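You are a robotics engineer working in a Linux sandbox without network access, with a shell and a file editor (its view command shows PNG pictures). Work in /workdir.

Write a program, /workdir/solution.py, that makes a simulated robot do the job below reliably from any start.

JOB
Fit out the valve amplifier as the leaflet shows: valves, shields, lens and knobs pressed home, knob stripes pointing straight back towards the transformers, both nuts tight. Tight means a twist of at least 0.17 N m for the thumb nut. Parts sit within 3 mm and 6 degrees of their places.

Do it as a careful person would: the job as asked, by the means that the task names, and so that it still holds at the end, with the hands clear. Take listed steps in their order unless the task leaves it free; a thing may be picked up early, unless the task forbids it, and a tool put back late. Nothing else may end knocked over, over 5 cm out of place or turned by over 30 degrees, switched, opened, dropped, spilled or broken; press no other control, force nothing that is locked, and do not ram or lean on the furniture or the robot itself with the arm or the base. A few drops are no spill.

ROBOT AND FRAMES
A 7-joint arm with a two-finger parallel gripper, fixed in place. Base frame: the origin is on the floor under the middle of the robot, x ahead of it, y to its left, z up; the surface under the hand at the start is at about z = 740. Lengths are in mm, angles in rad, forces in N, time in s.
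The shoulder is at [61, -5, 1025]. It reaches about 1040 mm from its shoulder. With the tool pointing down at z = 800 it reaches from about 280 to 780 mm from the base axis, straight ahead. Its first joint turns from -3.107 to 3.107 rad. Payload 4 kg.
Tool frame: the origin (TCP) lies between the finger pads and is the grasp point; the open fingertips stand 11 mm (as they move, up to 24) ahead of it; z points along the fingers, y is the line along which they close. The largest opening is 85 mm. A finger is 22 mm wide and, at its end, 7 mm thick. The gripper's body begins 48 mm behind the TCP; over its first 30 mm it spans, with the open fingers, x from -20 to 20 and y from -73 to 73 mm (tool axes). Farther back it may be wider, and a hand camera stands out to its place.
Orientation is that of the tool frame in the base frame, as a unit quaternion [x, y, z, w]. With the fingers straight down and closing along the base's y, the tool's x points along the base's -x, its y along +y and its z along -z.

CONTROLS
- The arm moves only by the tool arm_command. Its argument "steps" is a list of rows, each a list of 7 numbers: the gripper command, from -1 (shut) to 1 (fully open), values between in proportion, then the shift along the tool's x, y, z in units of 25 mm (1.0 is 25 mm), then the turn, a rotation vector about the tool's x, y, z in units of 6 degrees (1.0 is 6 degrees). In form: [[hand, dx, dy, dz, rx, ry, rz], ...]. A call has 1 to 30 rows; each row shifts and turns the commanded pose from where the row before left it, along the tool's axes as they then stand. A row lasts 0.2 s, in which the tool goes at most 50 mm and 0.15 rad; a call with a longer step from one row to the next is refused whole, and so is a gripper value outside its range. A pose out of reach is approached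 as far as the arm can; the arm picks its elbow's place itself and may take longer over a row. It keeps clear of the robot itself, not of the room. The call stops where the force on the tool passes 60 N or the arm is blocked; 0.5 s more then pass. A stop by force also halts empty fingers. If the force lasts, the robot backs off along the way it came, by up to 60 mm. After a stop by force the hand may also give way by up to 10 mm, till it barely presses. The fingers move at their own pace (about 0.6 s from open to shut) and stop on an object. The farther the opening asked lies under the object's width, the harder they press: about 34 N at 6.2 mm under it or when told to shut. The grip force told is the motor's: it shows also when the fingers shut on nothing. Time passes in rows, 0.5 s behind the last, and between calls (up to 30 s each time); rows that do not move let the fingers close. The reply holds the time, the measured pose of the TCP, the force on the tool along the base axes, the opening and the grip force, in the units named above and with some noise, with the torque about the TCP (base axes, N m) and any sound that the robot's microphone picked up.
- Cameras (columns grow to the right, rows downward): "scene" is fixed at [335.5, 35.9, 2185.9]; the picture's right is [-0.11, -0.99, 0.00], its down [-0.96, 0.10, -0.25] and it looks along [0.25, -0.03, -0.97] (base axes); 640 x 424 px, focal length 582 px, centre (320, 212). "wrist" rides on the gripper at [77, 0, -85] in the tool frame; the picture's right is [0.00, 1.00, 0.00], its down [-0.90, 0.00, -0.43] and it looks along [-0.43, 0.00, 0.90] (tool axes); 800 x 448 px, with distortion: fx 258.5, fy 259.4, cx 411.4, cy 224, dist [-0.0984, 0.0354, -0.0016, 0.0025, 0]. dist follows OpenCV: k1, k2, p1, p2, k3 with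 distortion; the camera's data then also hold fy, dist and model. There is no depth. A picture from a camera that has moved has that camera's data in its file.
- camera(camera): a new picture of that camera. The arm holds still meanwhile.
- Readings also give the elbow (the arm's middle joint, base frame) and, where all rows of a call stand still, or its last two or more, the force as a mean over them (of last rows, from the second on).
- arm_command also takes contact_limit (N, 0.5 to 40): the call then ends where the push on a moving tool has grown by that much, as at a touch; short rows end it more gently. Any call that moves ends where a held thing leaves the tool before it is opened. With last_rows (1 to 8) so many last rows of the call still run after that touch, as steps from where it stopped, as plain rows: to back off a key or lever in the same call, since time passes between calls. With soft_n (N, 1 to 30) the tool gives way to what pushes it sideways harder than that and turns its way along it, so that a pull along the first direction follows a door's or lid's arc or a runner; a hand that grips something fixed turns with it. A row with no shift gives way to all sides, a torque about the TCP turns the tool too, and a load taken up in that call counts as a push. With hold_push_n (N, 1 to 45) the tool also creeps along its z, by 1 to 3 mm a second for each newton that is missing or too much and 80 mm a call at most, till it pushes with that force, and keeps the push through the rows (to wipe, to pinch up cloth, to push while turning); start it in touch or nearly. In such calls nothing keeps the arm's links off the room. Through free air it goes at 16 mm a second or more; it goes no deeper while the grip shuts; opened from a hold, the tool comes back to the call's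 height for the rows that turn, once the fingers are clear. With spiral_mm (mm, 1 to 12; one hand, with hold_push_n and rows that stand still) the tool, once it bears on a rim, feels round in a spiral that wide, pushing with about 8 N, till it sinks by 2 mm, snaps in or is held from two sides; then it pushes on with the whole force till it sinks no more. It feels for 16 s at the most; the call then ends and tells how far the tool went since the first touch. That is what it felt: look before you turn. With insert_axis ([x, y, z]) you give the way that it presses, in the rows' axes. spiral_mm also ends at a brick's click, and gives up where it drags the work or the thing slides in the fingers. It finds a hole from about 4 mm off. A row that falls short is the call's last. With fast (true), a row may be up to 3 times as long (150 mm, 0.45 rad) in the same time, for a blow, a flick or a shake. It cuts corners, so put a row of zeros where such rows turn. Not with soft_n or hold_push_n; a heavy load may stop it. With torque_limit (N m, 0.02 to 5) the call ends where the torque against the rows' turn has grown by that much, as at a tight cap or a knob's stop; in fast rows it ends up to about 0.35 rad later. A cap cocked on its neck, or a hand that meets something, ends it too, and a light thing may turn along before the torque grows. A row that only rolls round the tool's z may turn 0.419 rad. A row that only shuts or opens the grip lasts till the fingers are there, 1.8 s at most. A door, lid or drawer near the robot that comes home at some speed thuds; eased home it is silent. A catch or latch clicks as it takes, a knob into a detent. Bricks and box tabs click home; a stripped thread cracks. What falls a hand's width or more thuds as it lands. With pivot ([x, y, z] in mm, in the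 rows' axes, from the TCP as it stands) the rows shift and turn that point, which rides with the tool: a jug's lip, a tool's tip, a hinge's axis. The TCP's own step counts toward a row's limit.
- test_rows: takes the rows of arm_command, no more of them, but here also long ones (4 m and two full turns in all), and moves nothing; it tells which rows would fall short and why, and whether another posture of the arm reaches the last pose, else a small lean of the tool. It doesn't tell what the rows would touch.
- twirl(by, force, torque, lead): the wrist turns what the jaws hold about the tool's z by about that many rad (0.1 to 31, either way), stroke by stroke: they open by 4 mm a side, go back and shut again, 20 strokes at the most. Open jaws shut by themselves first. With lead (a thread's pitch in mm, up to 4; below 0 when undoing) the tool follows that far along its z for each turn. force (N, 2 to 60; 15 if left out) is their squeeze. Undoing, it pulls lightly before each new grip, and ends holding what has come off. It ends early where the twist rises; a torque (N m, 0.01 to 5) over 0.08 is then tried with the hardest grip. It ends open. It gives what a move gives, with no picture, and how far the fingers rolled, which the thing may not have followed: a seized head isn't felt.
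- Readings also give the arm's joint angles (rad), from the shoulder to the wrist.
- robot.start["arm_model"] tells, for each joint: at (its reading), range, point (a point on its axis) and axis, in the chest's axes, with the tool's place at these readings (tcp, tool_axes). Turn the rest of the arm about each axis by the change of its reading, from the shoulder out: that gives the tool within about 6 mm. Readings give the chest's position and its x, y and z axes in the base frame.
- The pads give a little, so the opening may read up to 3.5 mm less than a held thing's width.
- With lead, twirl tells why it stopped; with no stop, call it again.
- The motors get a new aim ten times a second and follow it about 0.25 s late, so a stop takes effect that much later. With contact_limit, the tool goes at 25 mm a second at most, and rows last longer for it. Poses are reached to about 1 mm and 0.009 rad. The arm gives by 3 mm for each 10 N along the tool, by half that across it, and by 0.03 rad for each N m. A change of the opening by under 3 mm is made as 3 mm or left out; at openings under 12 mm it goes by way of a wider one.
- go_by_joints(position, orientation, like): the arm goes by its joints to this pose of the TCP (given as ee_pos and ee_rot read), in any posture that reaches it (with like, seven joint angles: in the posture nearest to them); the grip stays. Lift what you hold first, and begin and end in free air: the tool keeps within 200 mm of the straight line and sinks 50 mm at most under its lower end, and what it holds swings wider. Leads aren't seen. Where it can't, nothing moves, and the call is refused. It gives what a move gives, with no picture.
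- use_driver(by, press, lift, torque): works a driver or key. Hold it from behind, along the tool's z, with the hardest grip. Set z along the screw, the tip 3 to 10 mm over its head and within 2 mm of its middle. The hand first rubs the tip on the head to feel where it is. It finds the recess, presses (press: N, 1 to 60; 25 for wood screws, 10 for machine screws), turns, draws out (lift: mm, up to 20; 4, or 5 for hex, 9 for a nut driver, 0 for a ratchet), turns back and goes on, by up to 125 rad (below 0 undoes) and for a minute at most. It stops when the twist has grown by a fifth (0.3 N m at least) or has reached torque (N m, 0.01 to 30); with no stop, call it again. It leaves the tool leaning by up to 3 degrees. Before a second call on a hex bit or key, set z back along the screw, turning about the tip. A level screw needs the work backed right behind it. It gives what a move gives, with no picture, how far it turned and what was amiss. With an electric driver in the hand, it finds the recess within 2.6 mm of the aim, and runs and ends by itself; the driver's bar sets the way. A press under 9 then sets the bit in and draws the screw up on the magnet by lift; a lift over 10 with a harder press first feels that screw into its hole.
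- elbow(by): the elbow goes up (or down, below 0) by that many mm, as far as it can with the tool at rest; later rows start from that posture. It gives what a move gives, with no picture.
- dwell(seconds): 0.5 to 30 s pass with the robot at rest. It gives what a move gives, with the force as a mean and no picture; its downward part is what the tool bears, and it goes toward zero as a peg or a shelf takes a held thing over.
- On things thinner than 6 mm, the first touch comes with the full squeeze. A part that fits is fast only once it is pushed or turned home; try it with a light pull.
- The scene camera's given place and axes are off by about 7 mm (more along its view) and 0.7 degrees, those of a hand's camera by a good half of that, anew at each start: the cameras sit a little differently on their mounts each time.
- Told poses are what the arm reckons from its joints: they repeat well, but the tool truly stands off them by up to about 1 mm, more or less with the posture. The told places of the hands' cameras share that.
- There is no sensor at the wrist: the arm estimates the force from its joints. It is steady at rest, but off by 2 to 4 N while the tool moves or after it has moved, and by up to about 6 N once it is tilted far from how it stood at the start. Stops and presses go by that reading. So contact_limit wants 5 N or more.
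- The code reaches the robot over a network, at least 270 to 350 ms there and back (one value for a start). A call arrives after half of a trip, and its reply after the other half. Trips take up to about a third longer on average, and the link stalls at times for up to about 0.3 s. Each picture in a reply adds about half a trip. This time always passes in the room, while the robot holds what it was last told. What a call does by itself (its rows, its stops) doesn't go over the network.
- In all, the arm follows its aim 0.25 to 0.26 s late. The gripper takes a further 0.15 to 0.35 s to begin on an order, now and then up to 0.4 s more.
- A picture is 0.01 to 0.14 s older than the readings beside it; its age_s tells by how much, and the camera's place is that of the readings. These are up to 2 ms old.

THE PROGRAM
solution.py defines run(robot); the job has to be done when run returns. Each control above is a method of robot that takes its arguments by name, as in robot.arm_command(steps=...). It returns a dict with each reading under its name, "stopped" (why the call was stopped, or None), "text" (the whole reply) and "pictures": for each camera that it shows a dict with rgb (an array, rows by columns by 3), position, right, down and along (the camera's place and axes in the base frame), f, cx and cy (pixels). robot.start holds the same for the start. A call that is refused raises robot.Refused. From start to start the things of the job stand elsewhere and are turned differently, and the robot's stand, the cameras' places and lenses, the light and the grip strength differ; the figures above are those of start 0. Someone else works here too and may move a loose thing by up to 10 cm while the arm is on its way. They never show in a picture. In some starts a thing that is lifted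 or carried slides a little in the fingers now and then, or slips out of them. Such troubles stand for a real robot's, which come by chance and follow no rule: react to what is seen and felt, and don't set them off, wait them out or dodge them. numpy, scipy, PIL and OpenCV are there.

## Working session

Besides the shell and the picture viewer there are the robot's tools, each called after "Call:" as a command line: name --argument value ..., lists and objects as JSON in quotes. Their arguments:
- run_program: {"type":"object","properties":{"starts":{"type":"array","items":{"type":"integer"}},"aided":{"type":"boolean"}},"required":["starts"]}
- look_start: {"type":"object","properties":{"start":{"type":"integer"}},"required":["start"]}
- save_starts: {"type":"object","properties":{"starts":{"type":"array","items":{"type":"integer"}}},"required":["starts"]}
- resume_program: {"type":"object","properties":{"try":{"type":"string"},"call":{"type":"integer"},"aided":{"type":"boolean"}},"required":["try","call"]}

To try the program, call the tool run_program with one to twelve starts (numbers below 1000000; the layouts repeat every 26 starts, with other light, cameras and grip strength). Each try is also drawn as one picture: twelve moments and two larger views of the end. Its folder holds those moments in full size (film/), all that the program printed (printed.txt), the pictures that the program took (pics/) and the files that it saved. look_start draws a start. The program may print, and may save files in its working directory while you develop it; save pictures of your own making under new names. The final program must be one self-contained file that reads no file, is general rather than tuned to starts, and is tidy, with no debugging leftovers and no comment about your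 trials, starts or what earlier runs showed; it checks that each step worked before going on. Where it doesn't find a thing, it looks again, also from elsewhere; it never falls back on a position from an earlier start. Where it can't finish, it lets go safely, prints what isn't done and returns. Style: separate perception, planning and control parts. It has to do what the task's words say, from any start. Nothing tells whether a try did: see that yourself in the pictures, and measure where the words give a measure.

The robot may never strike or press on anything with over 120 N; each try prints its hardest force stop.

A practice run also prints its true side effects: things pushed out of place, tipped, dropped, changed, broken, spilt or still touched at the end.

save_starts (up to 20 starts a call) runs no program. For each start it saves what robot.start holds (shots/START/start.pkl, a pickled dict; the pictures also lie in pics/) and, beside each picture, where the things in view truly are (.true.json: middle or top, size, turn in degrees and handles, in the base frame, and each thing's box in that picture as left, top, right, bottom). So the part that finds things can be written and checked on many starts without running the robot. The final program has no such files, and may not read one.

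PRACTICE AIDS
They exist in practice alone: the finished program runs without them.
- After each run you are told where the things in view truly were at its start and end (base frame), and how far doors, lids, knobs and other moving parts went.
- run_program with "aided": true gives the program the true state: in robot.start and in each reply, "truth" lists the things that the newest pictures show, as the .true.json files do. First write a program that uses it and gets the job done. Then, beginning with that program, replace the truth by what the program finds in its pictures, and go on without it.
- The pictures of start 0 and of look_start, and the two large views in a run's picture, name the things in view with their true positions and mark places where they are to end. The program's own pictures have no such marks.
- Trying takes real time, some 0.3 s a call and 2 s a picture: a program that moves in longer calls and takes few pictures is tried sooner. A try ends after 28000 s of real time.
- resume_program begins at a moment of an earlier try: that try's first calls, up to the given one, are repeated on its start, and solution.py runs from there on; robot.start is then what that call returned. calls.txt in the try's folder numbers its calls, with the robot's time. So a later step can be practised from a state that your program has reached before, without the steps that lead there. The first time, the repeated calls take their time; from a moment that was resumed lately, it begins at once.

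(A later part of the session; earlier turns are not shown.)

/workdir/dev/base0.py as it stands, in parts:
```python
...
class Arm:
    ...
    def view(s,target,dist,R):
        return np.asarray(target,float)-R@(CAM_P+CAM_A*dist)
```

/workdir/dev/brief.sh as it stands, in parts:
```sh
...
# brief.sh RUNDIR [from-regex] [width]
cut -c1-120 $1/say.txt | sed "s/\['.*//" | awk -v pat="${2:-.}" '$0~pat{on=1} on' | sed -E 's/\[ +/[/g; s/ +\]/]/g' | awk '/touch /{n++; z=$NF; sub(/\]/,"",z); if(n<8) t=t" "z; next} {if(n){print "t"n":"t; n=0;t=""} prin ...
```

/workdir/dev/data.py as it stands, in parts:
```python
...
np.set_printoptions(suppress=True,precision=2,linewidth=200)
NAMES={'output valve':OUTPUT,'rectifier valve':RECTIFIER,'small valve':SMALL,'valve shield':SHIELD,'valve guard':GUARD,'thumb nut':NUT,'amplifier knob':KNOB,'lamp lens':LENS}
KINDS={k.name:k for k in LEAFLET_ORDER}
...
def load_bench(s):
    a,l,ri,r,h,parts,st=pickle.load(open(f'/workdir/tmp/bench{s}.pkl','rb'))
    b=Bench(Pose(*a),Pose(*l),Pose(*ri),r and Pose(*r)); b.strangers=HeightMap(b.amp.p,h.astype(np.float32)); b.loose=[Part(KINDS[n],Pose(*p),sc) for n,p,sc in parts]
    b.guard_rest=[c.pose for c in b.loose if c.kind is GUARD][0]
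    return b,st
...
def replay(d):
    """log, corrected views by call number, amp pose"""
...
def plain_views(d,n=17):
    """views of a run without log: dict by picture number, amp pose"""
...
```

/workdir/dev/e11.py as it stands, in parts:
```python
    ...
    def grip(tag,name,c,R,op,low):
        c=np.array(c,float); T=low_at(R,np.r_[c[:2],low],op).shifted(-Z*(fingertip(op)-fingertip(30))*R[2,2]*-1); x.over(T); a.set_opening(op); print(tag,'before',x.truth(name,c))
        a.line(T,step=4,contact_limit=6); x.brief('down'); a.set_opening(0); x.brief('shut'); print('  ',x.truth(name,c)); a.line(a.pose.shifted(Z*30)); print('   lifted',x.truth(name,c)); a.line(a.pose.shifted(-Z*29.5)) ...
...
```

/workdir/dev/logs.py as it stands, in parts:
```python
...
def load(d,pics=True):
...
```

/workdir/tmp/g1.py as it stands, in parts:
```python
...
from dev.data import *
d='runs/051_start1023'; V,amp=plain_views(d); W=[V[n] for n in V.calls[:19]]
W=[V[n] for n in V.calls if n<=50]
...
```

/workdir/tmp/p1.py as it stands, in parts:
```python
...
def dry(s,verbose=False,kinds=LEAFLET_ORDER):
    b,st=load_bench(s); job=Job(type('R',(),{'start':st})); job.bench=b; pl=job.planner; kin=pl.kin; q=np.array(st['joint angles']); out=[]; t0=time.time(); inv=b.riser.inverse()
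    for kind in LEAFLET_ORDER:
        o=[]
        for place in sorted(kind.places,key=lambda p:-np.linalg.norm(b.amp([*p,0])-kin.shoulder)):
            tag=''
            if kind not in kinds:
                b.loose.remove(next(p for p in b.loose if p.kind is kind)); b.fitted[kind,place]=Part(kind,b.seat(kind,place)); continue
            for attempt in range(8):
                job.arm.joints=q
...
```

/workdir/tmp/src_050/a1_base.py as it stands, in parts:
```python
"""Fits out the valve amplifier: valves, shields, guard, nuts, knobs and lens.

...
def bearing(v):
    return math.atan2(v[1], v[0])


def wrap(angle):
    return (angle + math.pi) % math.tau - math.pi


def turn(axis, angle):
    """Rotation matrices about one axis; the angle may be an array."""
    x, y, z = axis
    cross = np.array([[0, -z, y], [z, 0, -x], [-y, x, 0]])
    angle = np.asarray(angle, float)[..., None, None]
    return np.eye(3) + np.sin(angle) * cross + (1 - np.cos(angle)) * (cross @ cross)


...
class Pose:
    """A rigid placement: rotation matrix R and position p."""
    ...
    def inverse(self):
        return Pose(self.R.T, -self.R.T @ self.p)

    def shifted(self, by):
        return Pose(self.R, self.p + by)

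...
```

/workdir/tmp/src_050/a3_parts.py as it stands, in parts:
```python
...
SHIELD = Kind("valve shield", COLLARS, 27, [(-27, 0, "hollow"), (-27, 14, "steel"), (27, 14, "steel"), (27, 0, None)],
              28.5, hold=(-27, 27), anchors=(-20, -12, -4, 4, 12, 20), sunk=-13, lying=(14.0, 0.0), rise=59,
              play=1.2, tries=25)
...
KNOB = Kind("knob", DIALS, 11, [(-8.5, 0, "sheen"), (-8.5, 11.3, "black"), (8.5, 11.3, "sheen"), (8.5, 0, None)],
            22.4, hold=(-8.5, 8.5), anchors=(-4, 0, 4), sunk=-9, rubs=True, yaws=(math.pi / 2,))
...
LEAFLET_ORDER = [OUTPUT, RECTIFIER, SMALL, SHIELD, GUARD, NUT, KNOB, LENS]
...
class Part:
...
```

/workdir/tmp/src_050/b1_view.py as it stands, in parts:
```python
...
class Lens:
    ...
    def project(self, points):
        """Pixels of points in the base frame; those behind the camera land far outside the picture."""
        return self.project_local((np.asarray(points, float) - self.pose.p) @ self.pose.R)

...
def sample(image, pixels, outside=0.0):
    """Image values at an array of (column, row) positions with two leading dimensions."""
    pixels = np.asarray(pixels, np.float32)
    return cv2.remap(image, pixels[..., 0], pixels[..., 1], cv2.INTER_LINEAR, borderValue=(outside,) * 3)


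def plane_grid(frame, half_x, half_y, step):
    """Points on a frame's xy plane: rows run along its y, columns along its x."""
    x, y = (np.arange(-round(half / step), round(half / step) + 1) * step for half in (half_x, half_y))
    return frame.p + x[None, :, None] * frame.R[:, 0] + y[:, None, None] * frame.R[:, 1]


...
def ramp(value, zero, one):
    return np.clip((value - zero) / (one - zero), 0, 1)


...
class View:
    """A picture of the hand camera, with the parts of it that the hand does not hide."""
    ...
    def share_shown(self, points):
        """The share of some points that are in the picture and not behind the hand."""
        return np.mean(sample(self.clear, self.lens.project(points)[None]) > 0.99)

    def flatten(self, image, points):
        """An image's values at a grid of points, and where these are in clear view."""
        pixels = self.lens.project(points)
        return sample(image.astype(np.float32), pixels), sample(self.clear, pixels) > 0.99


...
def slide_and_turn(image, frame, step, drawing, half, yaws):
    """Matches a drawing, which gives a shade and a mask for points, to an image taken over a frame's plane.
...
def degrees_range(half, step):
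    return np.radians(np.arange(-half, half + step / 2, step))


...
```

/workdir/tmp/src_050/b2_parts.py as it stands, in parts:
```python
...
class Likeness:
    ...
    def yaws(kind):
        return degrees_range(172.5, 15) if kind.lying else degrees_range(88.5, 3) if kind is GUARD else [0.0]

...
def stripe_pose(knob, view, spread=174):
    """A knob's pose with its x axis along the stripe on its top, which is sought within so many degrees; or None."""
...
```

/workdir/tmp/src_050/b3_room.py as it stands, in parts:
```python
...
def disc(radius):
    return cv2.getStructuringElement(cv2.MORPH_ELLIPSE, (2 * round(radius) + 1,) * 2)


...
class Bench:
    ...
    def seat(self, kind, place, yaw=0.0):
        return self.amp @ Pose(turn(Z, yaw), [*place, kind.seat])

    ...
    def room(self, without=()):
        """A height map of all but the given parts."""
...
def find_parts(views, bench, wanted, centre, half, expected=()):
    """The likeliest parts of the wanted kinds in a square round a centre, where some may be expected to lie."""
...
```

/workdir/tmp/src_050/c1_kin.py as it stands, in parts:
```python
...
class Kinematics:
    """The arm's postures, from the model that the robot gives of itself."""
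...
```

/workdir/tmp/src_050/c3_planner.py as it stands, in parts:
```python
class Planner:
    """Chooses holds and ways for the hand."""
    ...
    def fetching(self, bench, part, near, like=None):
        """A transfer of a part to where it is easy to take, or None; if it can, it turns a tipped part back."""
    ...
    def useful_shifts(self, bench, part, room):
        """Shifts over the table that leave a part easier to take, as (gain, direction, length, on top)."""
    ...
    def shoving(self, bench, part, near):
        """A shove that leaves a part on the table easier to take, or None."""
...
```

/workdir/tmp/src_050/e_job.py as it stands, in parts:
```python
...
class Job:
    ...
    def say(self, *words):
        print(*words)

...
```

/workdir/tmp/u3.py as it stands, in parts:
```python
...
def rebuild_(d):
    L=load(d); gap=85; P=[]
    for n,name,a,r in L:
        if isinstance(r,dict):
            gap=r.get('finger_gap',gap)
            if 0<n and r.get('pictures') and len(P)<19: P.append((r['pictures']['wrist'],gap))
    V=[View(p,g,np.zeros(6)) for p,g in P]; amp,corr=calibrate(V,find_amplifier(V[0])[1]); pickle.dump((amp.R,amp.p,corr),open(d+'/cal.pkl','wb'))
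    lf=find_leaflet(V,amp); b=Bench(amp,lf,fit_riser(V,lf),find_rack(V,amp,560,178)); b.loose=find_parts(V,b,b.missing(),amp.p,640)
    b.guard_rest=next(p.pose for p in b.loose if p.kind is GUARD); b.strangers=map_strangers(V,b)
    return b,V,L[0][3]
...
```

View /workdir/tmp/a.png

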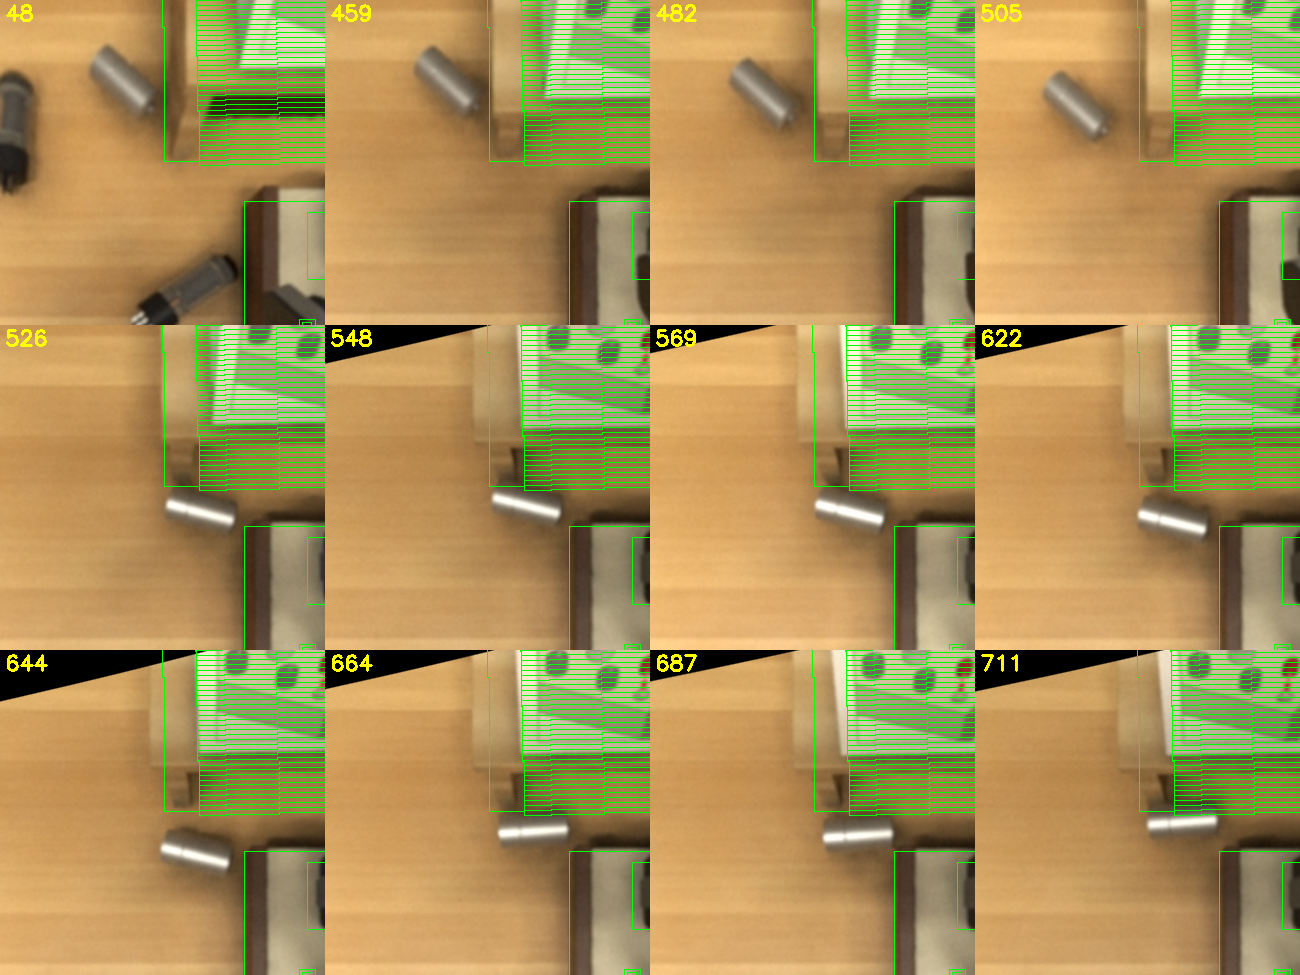

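```bash
cd /workdir && export OMP_NUM_THREADS=1; for d in runs/0{3[0-9],4[0-9]}_*; do [ -f $d/say.txt ] && n=$(grep -c " shove " $d/say.txt) && [ $n -gt 0 ] && echo -n "$(( ${d##*start} % 26 )):${d#runs/}:$n "; done | tr ' ' '\n' | sort -n | tr '\n' ' '; echo; cat tmp/p1.py; cat > tmp/g2.py <<'E'
import sys,time; sys.path.insert(0,'/workdir')
from dev.data import *
d='runs/051_start1023'; V,amp=plain_views(d); b,st=load_bench('x1023')
pl=Planner(Kinematics(st)); near=np.array(st['joint angles'])
for k in LEAFLET_ORDER[:3]:
    for p in k.places: b.fitted[k,p]=Part(k,b.seat(k,p))
sh=max((p for p in b.loose if p.kind is SHIELD),key=lambda p:p.pose.p[0])
b.loose=[p for p in b.loose if p.kind in LEAFLET_ORDER[4:]]
states=[]
for n in [459,482,505,526,548,569,622,644,664,687,711]:
    i=V.calls.index(n); W=[V[m] for m in V.calls[i:i+3]]
    p=find_parts(W,b,[SHIELD],np.array([830,220,754.]),200)[0]; states.append((n,p.pose.R,p.pose.p))
pickle.dump(states,open('tmp/g_states.pkl','wb'))
for n,R,p in states:
    part=Part(SHIELD,Pose(R,p)); b.loose.append(part); t=time.time()
    f=pl.fetching(b,part,near); s=pl.shoving(b,part,near)
    print(n,p.round(),round(math.degrees(part.yaw)),'fetch',f and (round(f.grip.cost,1),f.grip.opening),'shove',s and ((s.end.tool.p-s.start.tool.p).round(),s.on_top,s.start.opening),round(time.time()-t))
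    print('    ',[(round(float(g),2),round(math.degrees(bearing(dd))),int(l),int(o)) for g,dd,l,o in sorted(pl.useful_shifts(b,part,b.room(without=[part])),key=lambda w:-w[0])][:22:2])
    b.loose.remove(part)
E
python tmp/g2.py
```

```text
0:039_start104:1 1:030_start1:1 3:041_start107:1 4:040_start108:1 4:041_start108:1 4:049_start30:1 5:041_start109:1 7:038_start7:6 9:032_start9:7 9:040_start113:4 12:049_start1000:1 16:033_start16:1 16:034_start16:1 16:034_start42:3 16:034_start68:2 16:034_start94:1 16:035_start16:1 16:035_start42:2 16:035_start68:1 16:035_start94:1 16:036_start16:1 16:049_start1004:1 18:033_start18:1 21:033_start21:1 21:034_start21:3 21:034_start47:6 21:034_start73:3 21:034_start99:4 21:035_start21:5 21:035_start47:5 21:035_start73:3 21:035_start99:1 21:036_start21:3 22:039_start22:1 23:030_start23:2 23:036_start49:2 23:039_start101:2 24:036_start24:5 24:039_start102:5 24:039_start24:3 25:036_start25:2 25:039_start103:2 
import sys,time; sys.path.insert(0,'.')
from dev.data import *
def dry(s,verbose=False,kinds=LEAFLET_ORDER):
    b,st=load_bench(s); job=Job(type('R',(),{'start':st})); job.bench=b; pl=job.planner; kin=pl.kin; q=np.array(st['joint angles']); out=[]; t0=time.time(); inv=b.riser.inverse()
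    for kind in LEAFLET_ORDER:
        o=[]
        for place in sorted(kind.places,key=lambda p:-np.linalg.norm(b.amp([*p,0])-kin.shoulder)):
            tag=''
            if kind not in kinds:
                b.loose.remove(next(p for p in b.loose if p.kind is kind)); b.fitted[kind,place]=Part(kind,b.seat(kind,place)); continue
            for attempt in range(8):
                job.arm.joints=q
                action,*args=next((m for m in job.moves(kind,place,False) if m[-1]),[None])
                if not action:
                    c=next(p for p in b.loose if p.kind is kind); tag+='NONE'+str(c.pose.p.round()[:2]); b.loose.remove(c); b.fitted[kind,place]=Part(kind,b.seat(kind,place)); break
                part,pr=args[0],args[-1]
                if action.__name__=='shove':
                    run=pr.end.tool.p-pr.start.tool.p; n=np.linalg.norm(run); d=run*((0.7 if abs(unit(run)@part.spine)>.9 else .45) if pr.on_top else (n-12)/n)
                    tag+=f"{'T' if pr.on_top else 'S'}{np.linalg.norm(d):.0f}>"; tip=pr.start.tool([0,0,24]); a=(tip-part.pose.p)@part.spine
                    if verbose: print('shove',kind.name,inv(part.pose.p).round(),'run',(inv.R@run).round(),pr.on_top,'tip',inv(tip).round(),(inv.R@pr.start.tool.axis).round(2),round(pr.start.cost,1),pr.start.opening,round(math.degrees(angle_between(d,part.spine))))
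                    if kind is GUARD and abs(a)>25 and abs(unit(d)@part.spine)<.1:
                        piv=part.pose.p-np.sign(a)*70*part.spine; part.pose=part.pose.turned(Z*math.atan(np.cross(np.sign(a)*part.spine,d)[2]/(70+abs(a))),piv); part.pose=part.pose.at_height(752)
                    else: part.pose=part.pose.shifted(d)
                    continue
                done=action.__name__=='install'
                if not done: job.fetched.add(part)
                g,r,load=pr.grip,pr.release,pr.load; room=b.room(without=[part])
                q1=kin.posture(g.way[-1],g.posture,5.)[0]; q2=kin.posture(r.way[-1],r.posture,5.)[0]
                R1=pl.route(q,q1,room,85,None); R2=pl.route(q1,q2,room,kind.width,load)
                if verbose:
                    t=part.pose.inverse()@g.tool
                    print(kind.name,place,done,inv(part.pose.p).round(),'slant',round(math.degrees(angle_between(t.axis,-Z))),'roll',round(math.degrees(math.asin(g.tool.R[2,1]))),'load',load.pose.p.round(1),'open',g.opening-kind.width,r.opening-kind.width,'grip z',(inv.R@g.tool.axis).round(2),round(g.cost,1),round(r.cost,1))
                q=q2; skew=math.degrees(angle_between(Part(kind,g.tool@load.pose).spine,part.spine)); off=np.linalg.norm((g.tool@load.pose).p-part.pose.p)
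                tag+=('' if done else 'f' if skew<2 and off<2 else 'w%d/%d_'%(skew,off))+(f'{pr.cost:.0f}' if pr.cost>6.5 else '.')+''.join('!' if R is None else '' for R in (R1,R2))
                part.pose=r.tool@load.pose
                if done: b.loose.remove(part); b.fitted[kind,place]=part; break
                part.pose=come_to_rest(part,b.supports()); tag+='>'
            o.append(tag)
        if o: out.append(kind.name[:2]+' '+' '.join(o))
    print(s,f'{time.time()-t0:.0f}s',' | '.join(out),flush=True)
if __name__=='__main__':
    ks=[k for k in LEAFLET_ORDER if any(a[1:] in k.name for a in sys.argv[1:] if a[0]=='+')] or LEAFLET_ORDER
    for s in sys.argv[1:]:
        if s[0]!='+': dry(int(s.strip('v')),'v' in s,ks)
459 [884. 250. 754.] -132 fetch None shove (array([-24.,  22.,   0.]), True, 0) 9
     [(4.55, 138, 150, 0), (2.85, 123, 100, 0), (2.39, 138, 50, 0), (2.02, -177, 150, 0), (1.81, 108, 85, 0), (1.56, 48, 50, 0), (1.48, 153, 50, 0), (1.38, 63, 50, 0), (1.1, 78, 50, 0), (0.92, 33, 100, 0), (0.63, 168, 50, 0)]
482 [874. 258. 754.] -132 fetch None shove (array([96., 63.,  0.]), False, 0) 9
     [(3.91, 138, 150, 0), (2.41, 123, 90, 0), (2.06, 138, 50, 0), (1.93, -177, 150, 0), (1.62, 63, 80, 0), (1.52, 108, 80, 0), (1.26, 48, 50, 0), (1.16, 93, 75, 0), (1.09, 108, 50, 0), (0.87, 93, 50, 0), (0.62, 168, 50, 0)]
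505 [864. 268. 754.] -132 fetch None shove (array([-125.,  -80.,    0.]), False, 0) 7
     [(2.89, 138, 150, 0), (1.84, -162, 150, 0), (1.73, 123, 75, 0), (1.59, 138, 50, 0), (1.22, 123, 50, 0), (1.07, 108, 65, 0), (0.95, 153, 50, 0), (0.85, 108, 50, 0), (0.8, 93, 60, 0), (0.71, 78, 50, 0), (0.5, 168, 50, 0)]
526 [802. 189. 754.] -104 fetch None shove (array([-32.,   8.,   0.]), True, 0) 6
     [(4.81, 166, 95, 0), (3.26, 166, 50, 0), (2.48, 136, 125, 0), (2.29, -179, 115, 0), (1.89, 121, 120, 0), (1.47, 136, 50, 0), (0.82, 106, 50, 0), (0.66, -164, 30, 0), (0.53, 151, 15, 1), (0.41, 91, 50, 0), (0.24, -164, 15, 1)]
548 [808. 188. 754.] -104 fetch None shove (array([-32.,   8.,   0.]), True, 40) 6
     [(5.21, 166, 100, 0), (3.41, 166, 50, 0), (2.54, -179, 120, 0), (2.17, 106, 135, 0), (2.02, 121, 125, 0), (1.09, 121, 50, 0), (0.8, 166, 15, 1), (0.73, -164, 30, 0), (0.5, -179, 15, 1), (0.3, -149, 15, 0), (0.29, -164, 15, 1)]
569 [802. 189. 754.] -104 fetch None shove (array([-32.,   8.,   0.]), True, 0) 6
     [(4.79, 166, 95, 0), (3.25, 166, 50, 0), (2.49, 136, 125, 0), (2.28, -179, 120, 0), (1.89, 121, 120, 0), (1.48, 136, 50, 0), (0.83, 106, 50, 0), (0.66, -164, 30, 0), (0.53, 151, 15, 1), (0.42, 91, 50, 0), (0.24, -164, 15, 1)]
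622 [795. 191. 754.] -104 fetch None shove (array([-32.,   8.,   0.]), True, 0) 8
     [(4.1, 166, 85, 0), (3.08, 166, 50, 0), (2.14, 151, 50, 0), (2.1, 91, 135, 0), (1.7, 106, 125, 0), (1.61, 121, 110, 0), (0.88, 121, 50, 0), (0.68, -164, 40, 0), (0.61, 166, 15, 1), (0.41, 91, 50, 0), (0.3, 136, 15, 1)]
644 [788. 193. 754.] -103 fetch (np.float64(6.3), np.float64(67.5)) shove (array([-32.,   7.,   0.]), True, 0) 9
     [(3.46, 167, 80, 0), (2.74, 167, 50, 0), (1.97, 152, 50, 0), (1.82, 92, 135, 0), (1.52, -178, 100, 0), (1.24, -178, 50, 0), (0.79, 122, 50, 0), (0.52, 167, 15, 1), (0.48, -163, 30, 0), (0.36, 92, 50, 0), (0.26, 137, 15, 1)]
664 [807. 183. 754.] -87 fetch None shove (array([-33.,  -2.,   0.]), True, 80) 6
     [(4.04, 93, 145, 0), (3.23, 108, 140, 0), (2.7, -177, 85, 0), (2.47, 123, 130, 0), (2.2, 168, 50, 0), (1.29, 123, 50, 0), (1.1, 108, 50, 0), (0.64, -162, 15, 0), (0.5, 168, 15, 1), (0.38, -162, 15, 1), (0.35, -147, 10, 0)]
687 [803. 183. 754.] -87 fetch None shove (array([-33.,  -2.,   0.]), True, 0) 5
     [(3.75, 93, 145, 0), (3.02, 108, 135, 0), (2.38, -177, 85, 0), (2.17, -177, 50, 0), (2.09, 168, 50, 0), (1.23, 123, 50, 0), (1.1, 108, 50, 0), (0.49, -162, 15, 0), (0.42, 168, 15, 1), (0.31, 153, 15, 1), (0.23, 138, 15, 1)]
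711 [814. 184. 754.] -88 fetch None shove None 9
     [(4.05, 167, 110, 0), (3.13, 152, 115, 0), (2.75, 122, 135, 0), (2.44, 167, 50, 0), (1.37, 137, 50, 0), (1.05, -163, 20, 0), (0.82, -178, 15, 1), (0.64, -148, 20, 0), (0.55, 167, 15, 1), (0.49, -133, 20, 0), (0.34, 152, 15, 1)]
```

```bash
cd /workdir; export OMP_NUM_THREADS=1; for d in runs/049_*; do echo $d; grep -A12 -E "^[0-9]+ knob .* fit" $d/say.txt | grep -E "knob|stripe|press|spiral" | sed -E 's/^[0-9]+ +//; s/knob \(([-0-9]+).*/\n K\1/; s/stripe /s/; s/press \[[^]]* ([-0-9.]+) *\] /p\1/' | tr '\n' ' '; echo; done
```

```text
runs/049_start1000
  K-108 s0.5 p10.1False spiral [-0.8  0.6  1. ] False s0.5 p-0.1True   K78 s0.5 s0.5 p-0.8True   K-46 s18.0 p4.1False sNone p0.1True   K16 sNone   K16 s-0.5 s-0.5 p-0.8True 
runs/049_start1004
  K78 s-0.5 p10.7False spiral [0.2 2.1 0.7] False s0.5 p-0.4True   K16 s0.0 s0.0 p-1.3True   K-46 s0.0 s0.0 p-1.1True   K-108   K-108 s-0.5 p10.9False spiral [-0.8  1.8  1.1] False s0.5 p-0.1True 
runs/049_start28
  K78 s0.5 p11.1False spiral [0.4 2.6 1.4] False s3.0 s0.5 p-0.1True   K16 s0.0 p4.6False s0.0 p0.2True   K-108 s0.0 p10.8False spiral [ 0.2 -1.2  1.7] False s0.0 p0.7True   K-46 s-3.0 p10.False spiral [-1.   0.2  1.1] False s0.0 p-0.2True 
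runs/049_start29
  K78 s0.0 s0.0 p-0.6True   K16   K16 s0.0 s0.0 p-0.7True   K-108 s0.0 p3.5False s0.0 p-0.3True   K-46 sNone   K-46 s0.0 p9.False spiral [-1.   0.4  0. ] False s0.0 p-1.6True 
runs/049_start30
  K78 sNone   K78 s-0.5 p9.3False spiral [-0.3  0.1  0.6] False s0.5 p-0.8True   K16 s0.0 s0.0 p-0.1True   K-108 s-0.5 p11.False spiral [ 0.9 -0.9  1.1] False s0.0 p-0.5True   K-46 s0.0 s0.0 p-1.8True 
runs/049_start31
  K78 s2.5 p5.3False s-0.5 p-0.9True   K16 s0.0 s0.0 p-0.6True   K-46 s-0.5 p9.4False spiral [-1.2  0.1  0.2] False s0.0 p-1.2True   K-108 s0.0 s-0.5 p-0.8True 
runs/049_start32
  K78 s0.5 s0.5 p-0.2True   K16 s-0.5 s3.0 s-0.5 p-0.7True   K-108 s-2.5 p10.4False spiral [-0.6 -0.2  1.3] False s0.5 p0.1True   K-46 s0.0 p8.9False spiral [-0.6 -0.5  0.6] False s0.0 p-0.7True 
runs/049_start33
  K-108 s-3.0 s-0.5 p0.1True   K78 s2.5 p10.4False spiral [ 0.1  2.1 -1.2] False s6.0 s0.0 p-2.5True   K-46 s0.0 s0.0 p-0.True   K16 s0.0 s0.0 p-0.2True 
```

```bash
cd /workdir && export OMP_NUM_THREADS=1; cat > tmp/k1.py <<'E'
import sys; sys.path.insert(0,'/workdir')
from dev.data import *
d='runs/051_start1019'; V,amp=plain_views(d); T=[]
seat=amp@Pose(turn(Z,KNOB.yaws[0]),[16,-85,KNOB.seat])
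for n in V.calls[-32:]:
    v=V[n]
    if np.linalg.norm(v.lens.pose.p-seat.p)<330 and v.share_shown(seat(np.array([[0,0,8.5],[5,0,8.5]])))>.4 or np.linalg.norm(v.lens.pose.p-seat.p)<190:
        r=[]
        for h in (0,3,6,9,22):
            s=stripe_pose(seat.shifted(h*Z),v,60); r.append(s and round(math.degrees(wrap(bearing(s.R[:,0])-bearing(seat.R[:,0]))),1))
        print(n,amp.inverse()(v.lens.pose.p).round(),r)
        g=plane_grid(seat.shifted(12*Z),30,30,.25); im=np.ascontiguousarray(sample(v.rgb,v.lens.project(g))[...,::-1].transpose(1,0,2)[::-1,::-1]); cv2.putText(im,str(n),(5,20),0,.7,(0,255,255),2); T.append(im)
while len(T)%6: T.append(T[0]*0)
cv2.imwrite('tmp/a.png',np.vstack([np.hstack(T[i:i+6]) for i in range(0,len(T),6)]))
E
python tmp/k1.py
```

```text
343 [ -24. -233.  294.] [None, None, None, None, None]
347 [  93. -217.  159.] [None, None, None, None, None]
542 [ 63.  -9. 142.] [-2.5, -2.5, 6.0, None, None]
548 [ 58.  -9. 125.] [None, None, None, None, None]
560 [127. -22. 309.] [-42.0, -48.0, -23.5, -23.5, None]
562 [161.  13. 147.] [None, None, None, None, None]
579 [ 19.  -1. 138.] [None, None, None, None, 0.0]
594 [ 18.  -0. 114.] [-6.0, -6.0, -6.0, None, None]
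618 [ -50. -155.  153.] [-6.5, -5.5, -6.5, -5.5, None]
626 [ -50. -156.  129.] [-5.5, -5.5, -5.5, None, None]
```

View /workdir/tmp/a.png

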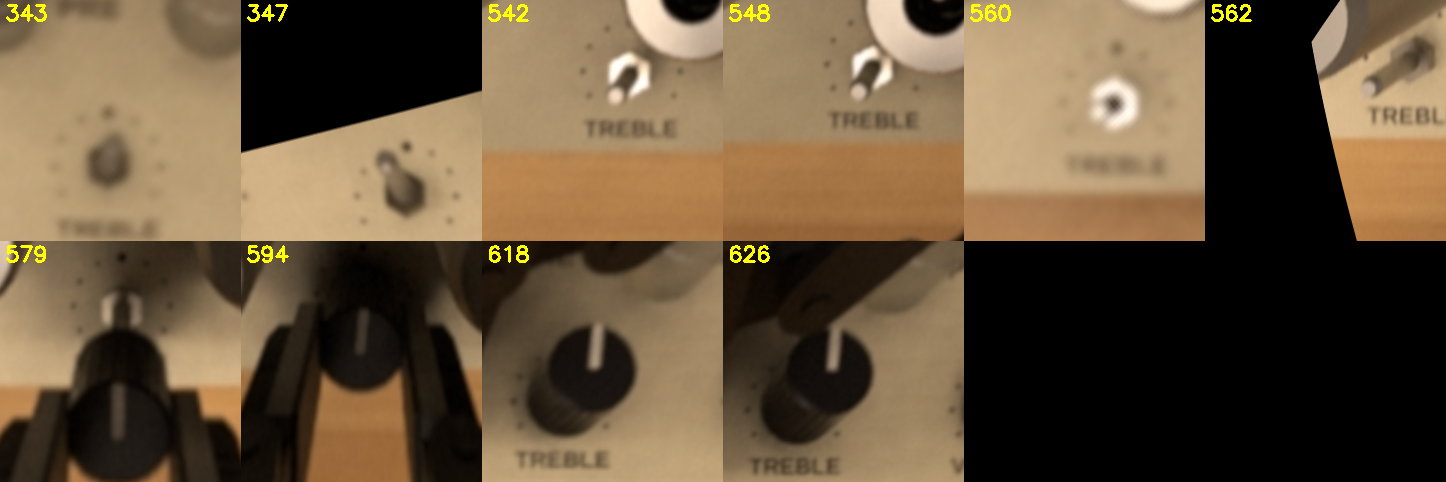

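```bash
cd /workdir && export OMP_NUM_THREADS=1; grep -n "stripe None" runs/0{3[6-9],4[0-9]}_*/say.txt | cut -c1-80; cat runs/0{3[6-9],4[0-9]}_*/say.txt | grep -c "stripe"; cat > tmp/k2.py <<'E'
import sys,glob,re; sys.path.insert(0,'/workdir')
from dev.data import *
# gathers every stripe look of the dev runs: picture, tool pose, place, what the run said, truth
out=[]
for d in sorted(glob.glob('runs/04[019]_*')+glob.glob('runs/03[69]_*')):
    if not os.path.exists(d+'/say.txt'): continue
    S=open(d+'/say.txt').read().splitlines()
    if not any('stripe' in l for l in S): continue
    L,V,amp=replay(d); R={n:r for n,_,_,r in L}; place=None; k=0
    for l in S:
        m=re.match(r'\d+ knob \((-?\d+), (-?\d+)\) fit',l)
        if m: place=(int(m[1]),int(m[2])); k=0
        m=re.match(r'(\d+) +stripe (\S+)',l)
        if m and place:
            n=int(m[1]); r=R[n]
            if n not in V.calls: continue
            tr=[t for t in (V[n].truth or []) if t['name']=='amplifier knob' and np.linalg.norm(np.array(t['centre'][:2])-amp([*place,0])[:2])<20]
            ta=[t for t in (V[n].truth or []) if t['name']=='valve amplifier']
            out.append(dict(d=d,n=n,k=k,pic=V[n].picture,gap=V[n].opening,corr=pickle.load(open(d+'/cal.pkl','rb'))[2],amp=(amp.R,amp.p),place=place,said=m[2],tool=(r['ee_rot'],r['ee_pos']),truth=tr[0] if tr else None)); k+=1
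pickle.dump(out,open('tmp/stripes.pkl','wb')); print(len(out),sum(o['truth'] is not None for o in out))
for o in out:
    if o['said']=='None':
        amp=Pose(*o['amp']); t=o['truth']; print(o['d'],o['n'],o['k'],t and (np.array(t['centre'])-amp([*o['place'],11])).round(1),t and t['yaw'],math.degrees(bearing(amp.R[:,0])))
E
python tmp/k2.py
```

```text
runs/036_start16/say.txt:209:805   stripe None
runs/036_start18/say.txt:136:565   stripe None
runs/036_start24/say.txt:155:673   stripe None
runs/036_start24/say.txt:160:703   stripe None
runs/036_start24/say.txt:170:741   stripe None
runs/036_start24/say.txt:177:778   stripe None
runs/036_start24/say.txt:182:807   stripe None
runs/036_start24/say.txt:187:837   stripe None
runs/036_start24/say.txt:192:868   stripe None
runs/036_start24/say.txt:201:920   stripe None
runs/036_start24/say.txt:244:1104   stripe None
runs/036_start24/say.txt:255:1168   stripe None
runs/036_start24/say.txt:260:1198   stripe None
runs/036_start24/say.txt:277:1308   stripe None
runs/039_start100/say.txt:361:1247   stripe None
runs/039_start102/say.txt:216:834   stripe None
runs/040_start107/say.txt:177:711   stripe None
runs/040_start108/say.txt:164:710   stripe None
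runs/040_start113/say.txt:170:742   stripe None
runs/041_start106/say.txt:206:1052   stripe None
runs/041_start108/say.txt:164:926   stripe None
runs/041_start110/say.txt:282:1297   stripe None
runs/049_start1000/say.txt:190:791   stripe None
runs/049_start1000/say.txt:196:814   stripe None
runs/049_start29/say.txt:157:723   stripe None
runs/049_start30/say.txt:116:548   stripe None
374Traceback (most recent call last):
  File "/workdir/tmp/k2.py", line 19, in <module>
    out.append(dict(d=d,n=n,k=k,pic=V[n].picture,gap=V[n].opening,corr=pickle.load(open(d+'/cal.pkl','rb'))[2],amp=(amp.R,amp.p),place=place,said=m[2],tool=(r['ee_rot'],r['ee_pos']),truth=tr[0] if tr else None)); k+=1
                                                                                                                                                             ~^^^^^^^^^^
KeyError: 'ee_rot'
```

```bash
cd /workdir && export OMP_NUM_THREADS=1; sed -i "s/r=R\[n\]$/r=next(R[i] for i in range(n,0,-1) if isinstance(R[i],dict) and 'ee_rot' in R[i])/" tmp/k2.py; python tmp/k2.py; cat > tmp/k3.py <<'E'
import sys; sys.path.insert(0,'/workdir')
from dev.data import *
O=pickle.load(open('tmp/stripes.pkl','rb')); T=[]
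for o in O:
    if o['said']=='None' and '036_start24' not in o['d']:
        v=View(o['pic'],o['gap'],o['corr']); tool=Pose(Rotation.from_quat(o['tool'][0]).as_matrix(),o['tool'][1]); px=v.lens.project(tool([0,0,15])).astype(int)
        im=cv2.resize(np.ascontiguousarray(v.rgb[px[1]-50:px[1]+50,px[0]-50:px[0]+50,::-1]),None,fx=3,fy=3,interpolation=cv2.INTER_CUBIC); im=(255*(im/255)**.6).astype(np.uint8)
        cv2.putText(im,o['d'][5:]+' %d'%o['n'],(5,20),0,.6,(0,255,255),1); T.append(im)
while len(T)%5: T.append(T[0]*0)
cv2.imwrite('tmp/a.png',np.vstack([np.hstack(T[i:i+5]) for i in range(0,len(T),5)]))
E
python tmp/k3.py
```

```text
336 336
runs/036_start16 805 1 [-1.  -0.3  1.2] -89.0 -89.82623820302545
runs/036_start18 565 0 [-0.5 -0.1 21.8] -92.0 -89.98386123721816
runs/036_start24 673 0 [-1.  -1.3 24.8] 87.0 -89.98130597127631
runs/036_start24 703 0 [ 1.   0.7 25.8] 90.0 -89.98130597127631
runs/036_start24 741 1 [ 1.  -8.3  9.8] 93.0 -89.98130597127631
runs/036_start24 778 0 [-5.   1.7 25.8] 79.0 -89.98130597127631
runs/036_start24 807 0 [-3.  -1.3 26.8] 84.0 -89.98130597127631
runs/036_start24 837 0 [-6.  -0.3 25.8] 91.0 -89.98130597127631
runs/036_start24 868 0 [-1.   0.7 25.8] 93.0 -89.98130597127631
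runs/036_start24 920 0 [-4.  -1.3 23.8] -80.0 -89.98130597127631
runs/036_start24 1104 0 [ 2.1 -0.3 25.8] 74.0 -89.98130597127631
runs/036_start24 1168 0 [-2.9  1.7 24.8] -116.0 -89.98130597127631
runs/036_start24 1198 0 [ 5.1  0.7 27.8] 164.0 -89.98130597127631
runs/036_start24 1308 0 [-5.9 -0.3 25.8] -79.0 -89.98130597127631
runs/039_start100 1247 0 [ 0.2  1.2 21.5] -91.0 -89.99814545117277
runs/039_start102 834 0 [-1.3  0.7 22.1] -89.0 -90.01738542710345
runs/040_start107 711 0 [ 0.1  0.3 22.9] -89.0 -89.98197756194692
runs/040_start108 710 0 [-0.2 -0.4 21. ] -90.0 -89.98412712097843
runs/040_start113 742 0 [-1.8 -0.  21.8] -94.0 -89.97171720245903
runs/041_start106 1052 1 [-0.2  0.2  1.1] -94.0 -90.03770135345064
runs/041_start108 926 0 [-0.2  0.6 21.1] -90.0 -89.98992130023582
runs/041_start110 1297 0 [-1.5  0.8 21. ] -90.0 -89.98240952002077
runs/049_start1000 791 1 [-0.3 -0.5  2.9] -135.0 -135.0446283316128
runs/049_start1000 814 0 [-0.4 -0.7 21.9] -135.0 -135.0446283316128
runs/049_start29 723 0 [-0.5 -0.  22. ] -86.0 -90.00176601928356
runs/049_start30 548 0 [ 0.6  0.2 22.1] -90.0 -89.96600385991152
```

View /workdir/tmp/a.png

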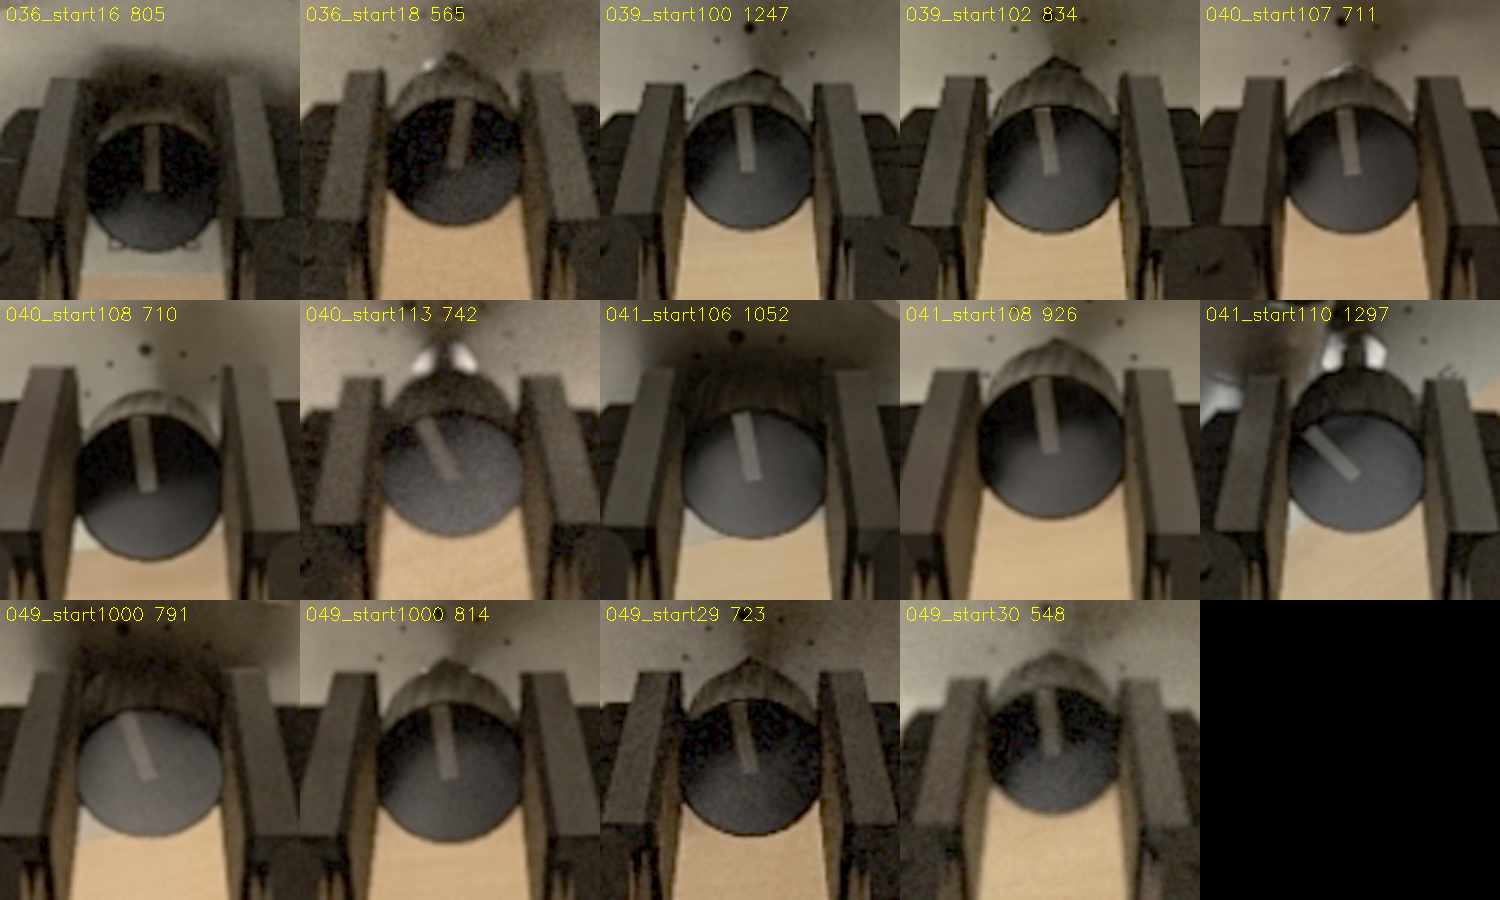

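```bash
cd /workdir && export OMP_NUM_THREADS=1; cat > tmp/k4.py <<'E'
import sys; sys.path.insert(0,'/workdir')
from dev.data import *
O=pickle.load(open('tmp/stripes.pkl','rb')); rng=np.random.default_rng(0)
def sp(knob,view,spread,img,hat):
    def stripe(x, y):
        return ramp(np.abs(y), 1.5, 0.9) * ramp(x, -0.3, 0.3), (np.hypot(x, y) < 9.7) & (np.abs(y) < 5.5) & (x > -5)
    top = knob.shifted(knob.axis * KNOB.top)
    for half, yaws in ((15, degrees_range(spread, 6)), (11.5, degrees_range(6, 0.5))):
        im, _ = view.flatten(img, plane_grid(top, half, half, 0.25))
        if hat: im=cv2.morphologyEx(im,cv2.MORPH_TOPHAT,disc(hat))
        score, top = slide_and_turn(im, top, 0.25, stripe, 10, yaws)
    return score,top
VAR={'blue':(lambda r:r[...,2],0),'red':(lambda r:r[...,0],0),'red hat10':(lambda r:r[...,0],10),'mean hat10':(lambda r:r.mean(axis=2),10),'mean hat14':(lambda r:r.mean(axis=2),14),'log hat12':(lambda r:np.log(r.mean(axis=2)+20),12)}
res={k:[] for k in VAR}
for o in O[int(sys.argv[1])::2]:
    v=View(o['pic'],o['gap'],o['corr']); amp=Pose(*o['amp']); t=o['truth']; seat=amp.R@turn(Z,KNOB.yaws[0])
    g=Pose(seat,np.array(t['centre'])+rng.normal(0,.8,3))
    for k,(f,h) in VAR.items():
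        s,top=sp(g,v,60,f(v.rgb.astype(np.float32)),h)
        res[k].append((s,math.degrees(wrap(bearing(top.R[:,0])-math.radians(t['yaw']+90))),'036_start24' in o['d'] and o['said']=='None'))
pickle.dump(res,open(f'tmp/k4_{sys.argv[1]}.pkl','wb'))
E
python tmp/k4.py 0 & python tmp/k4.py 1; wait; python - <<'E'
import pickle,numpy as np
np.set_printoptions(precision=2,suppress=True,linewidth=200)
a,b=[pickle.load(open(f'/workdir/tmp/k4_{i}.pkl','rb')) for i in (0,1)]
for k in a:
    r=np.array(a[k]+b[k]); g=r[r[:,2]==0]; bad=r[r[:,2]==1]; ok=g[g[:,0]>.6]
    print(k,'lowest',np.sort(g[:,0])[:8],'n<.6',(g[:,0]<.6).sum(),'err std %.2f'%ok[:,1].std(),'worst',np.sort(np.abs(ok[:,1]))[-4:],'no stripe',np.sort(bad[:,0])[-4:])
E
```

```text
blue lowest [0.   0.32 0.33 0.36 0.4  0.44 0.45 0.47] n<.6 14 err std 10.07 worst [  2.5    2.96   3.   177.02] no stripe [0.41 0.44 0.45 0.59]
red lowest [0.36 0.43 0.52 0.54 0.54 0.56 0.59 0.59] n<.6 8 err std 0.97 worst [2.48 2.52 3.5  4.98] no stripe [0.39 0.41 0.43 0.59]
red hat10 lowest [0.6  0.78 0.79 0.8  0.82 0.82 0.84 0.85] n<.6 1 err std 0.89 worst [2.48 3.02 3.48 5.98] no stripe [0.45 0.46 0.47 0.62]
mean hat10 lowest [0.62 0.78 0.79 0.8  0.8  0.81 0.81 0.83] n<.6 0 err std 9.72 worst [  2.48   2.98   5.98 174.52] no stripe [0.47 0.48 0.48 0.61]
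mean hat14 lowest [0.65 0.76 0.77 0.8  0.82 0.83 0.83 0.83] n<.6 0 err std 9.86 worst [  3.02   3.5    5.48 177.02] no stripe [0.46 0.52 0.53 0.66]
log hat12 lowest [0.62 0.78 0.79 0.8  0.8  0.84 0.84 0.86] n<.6 0 err std 9.72 worst [  2.48   3.02   3.98 174.52] no stripe [0.47 0.47 0.47 0.64]
```

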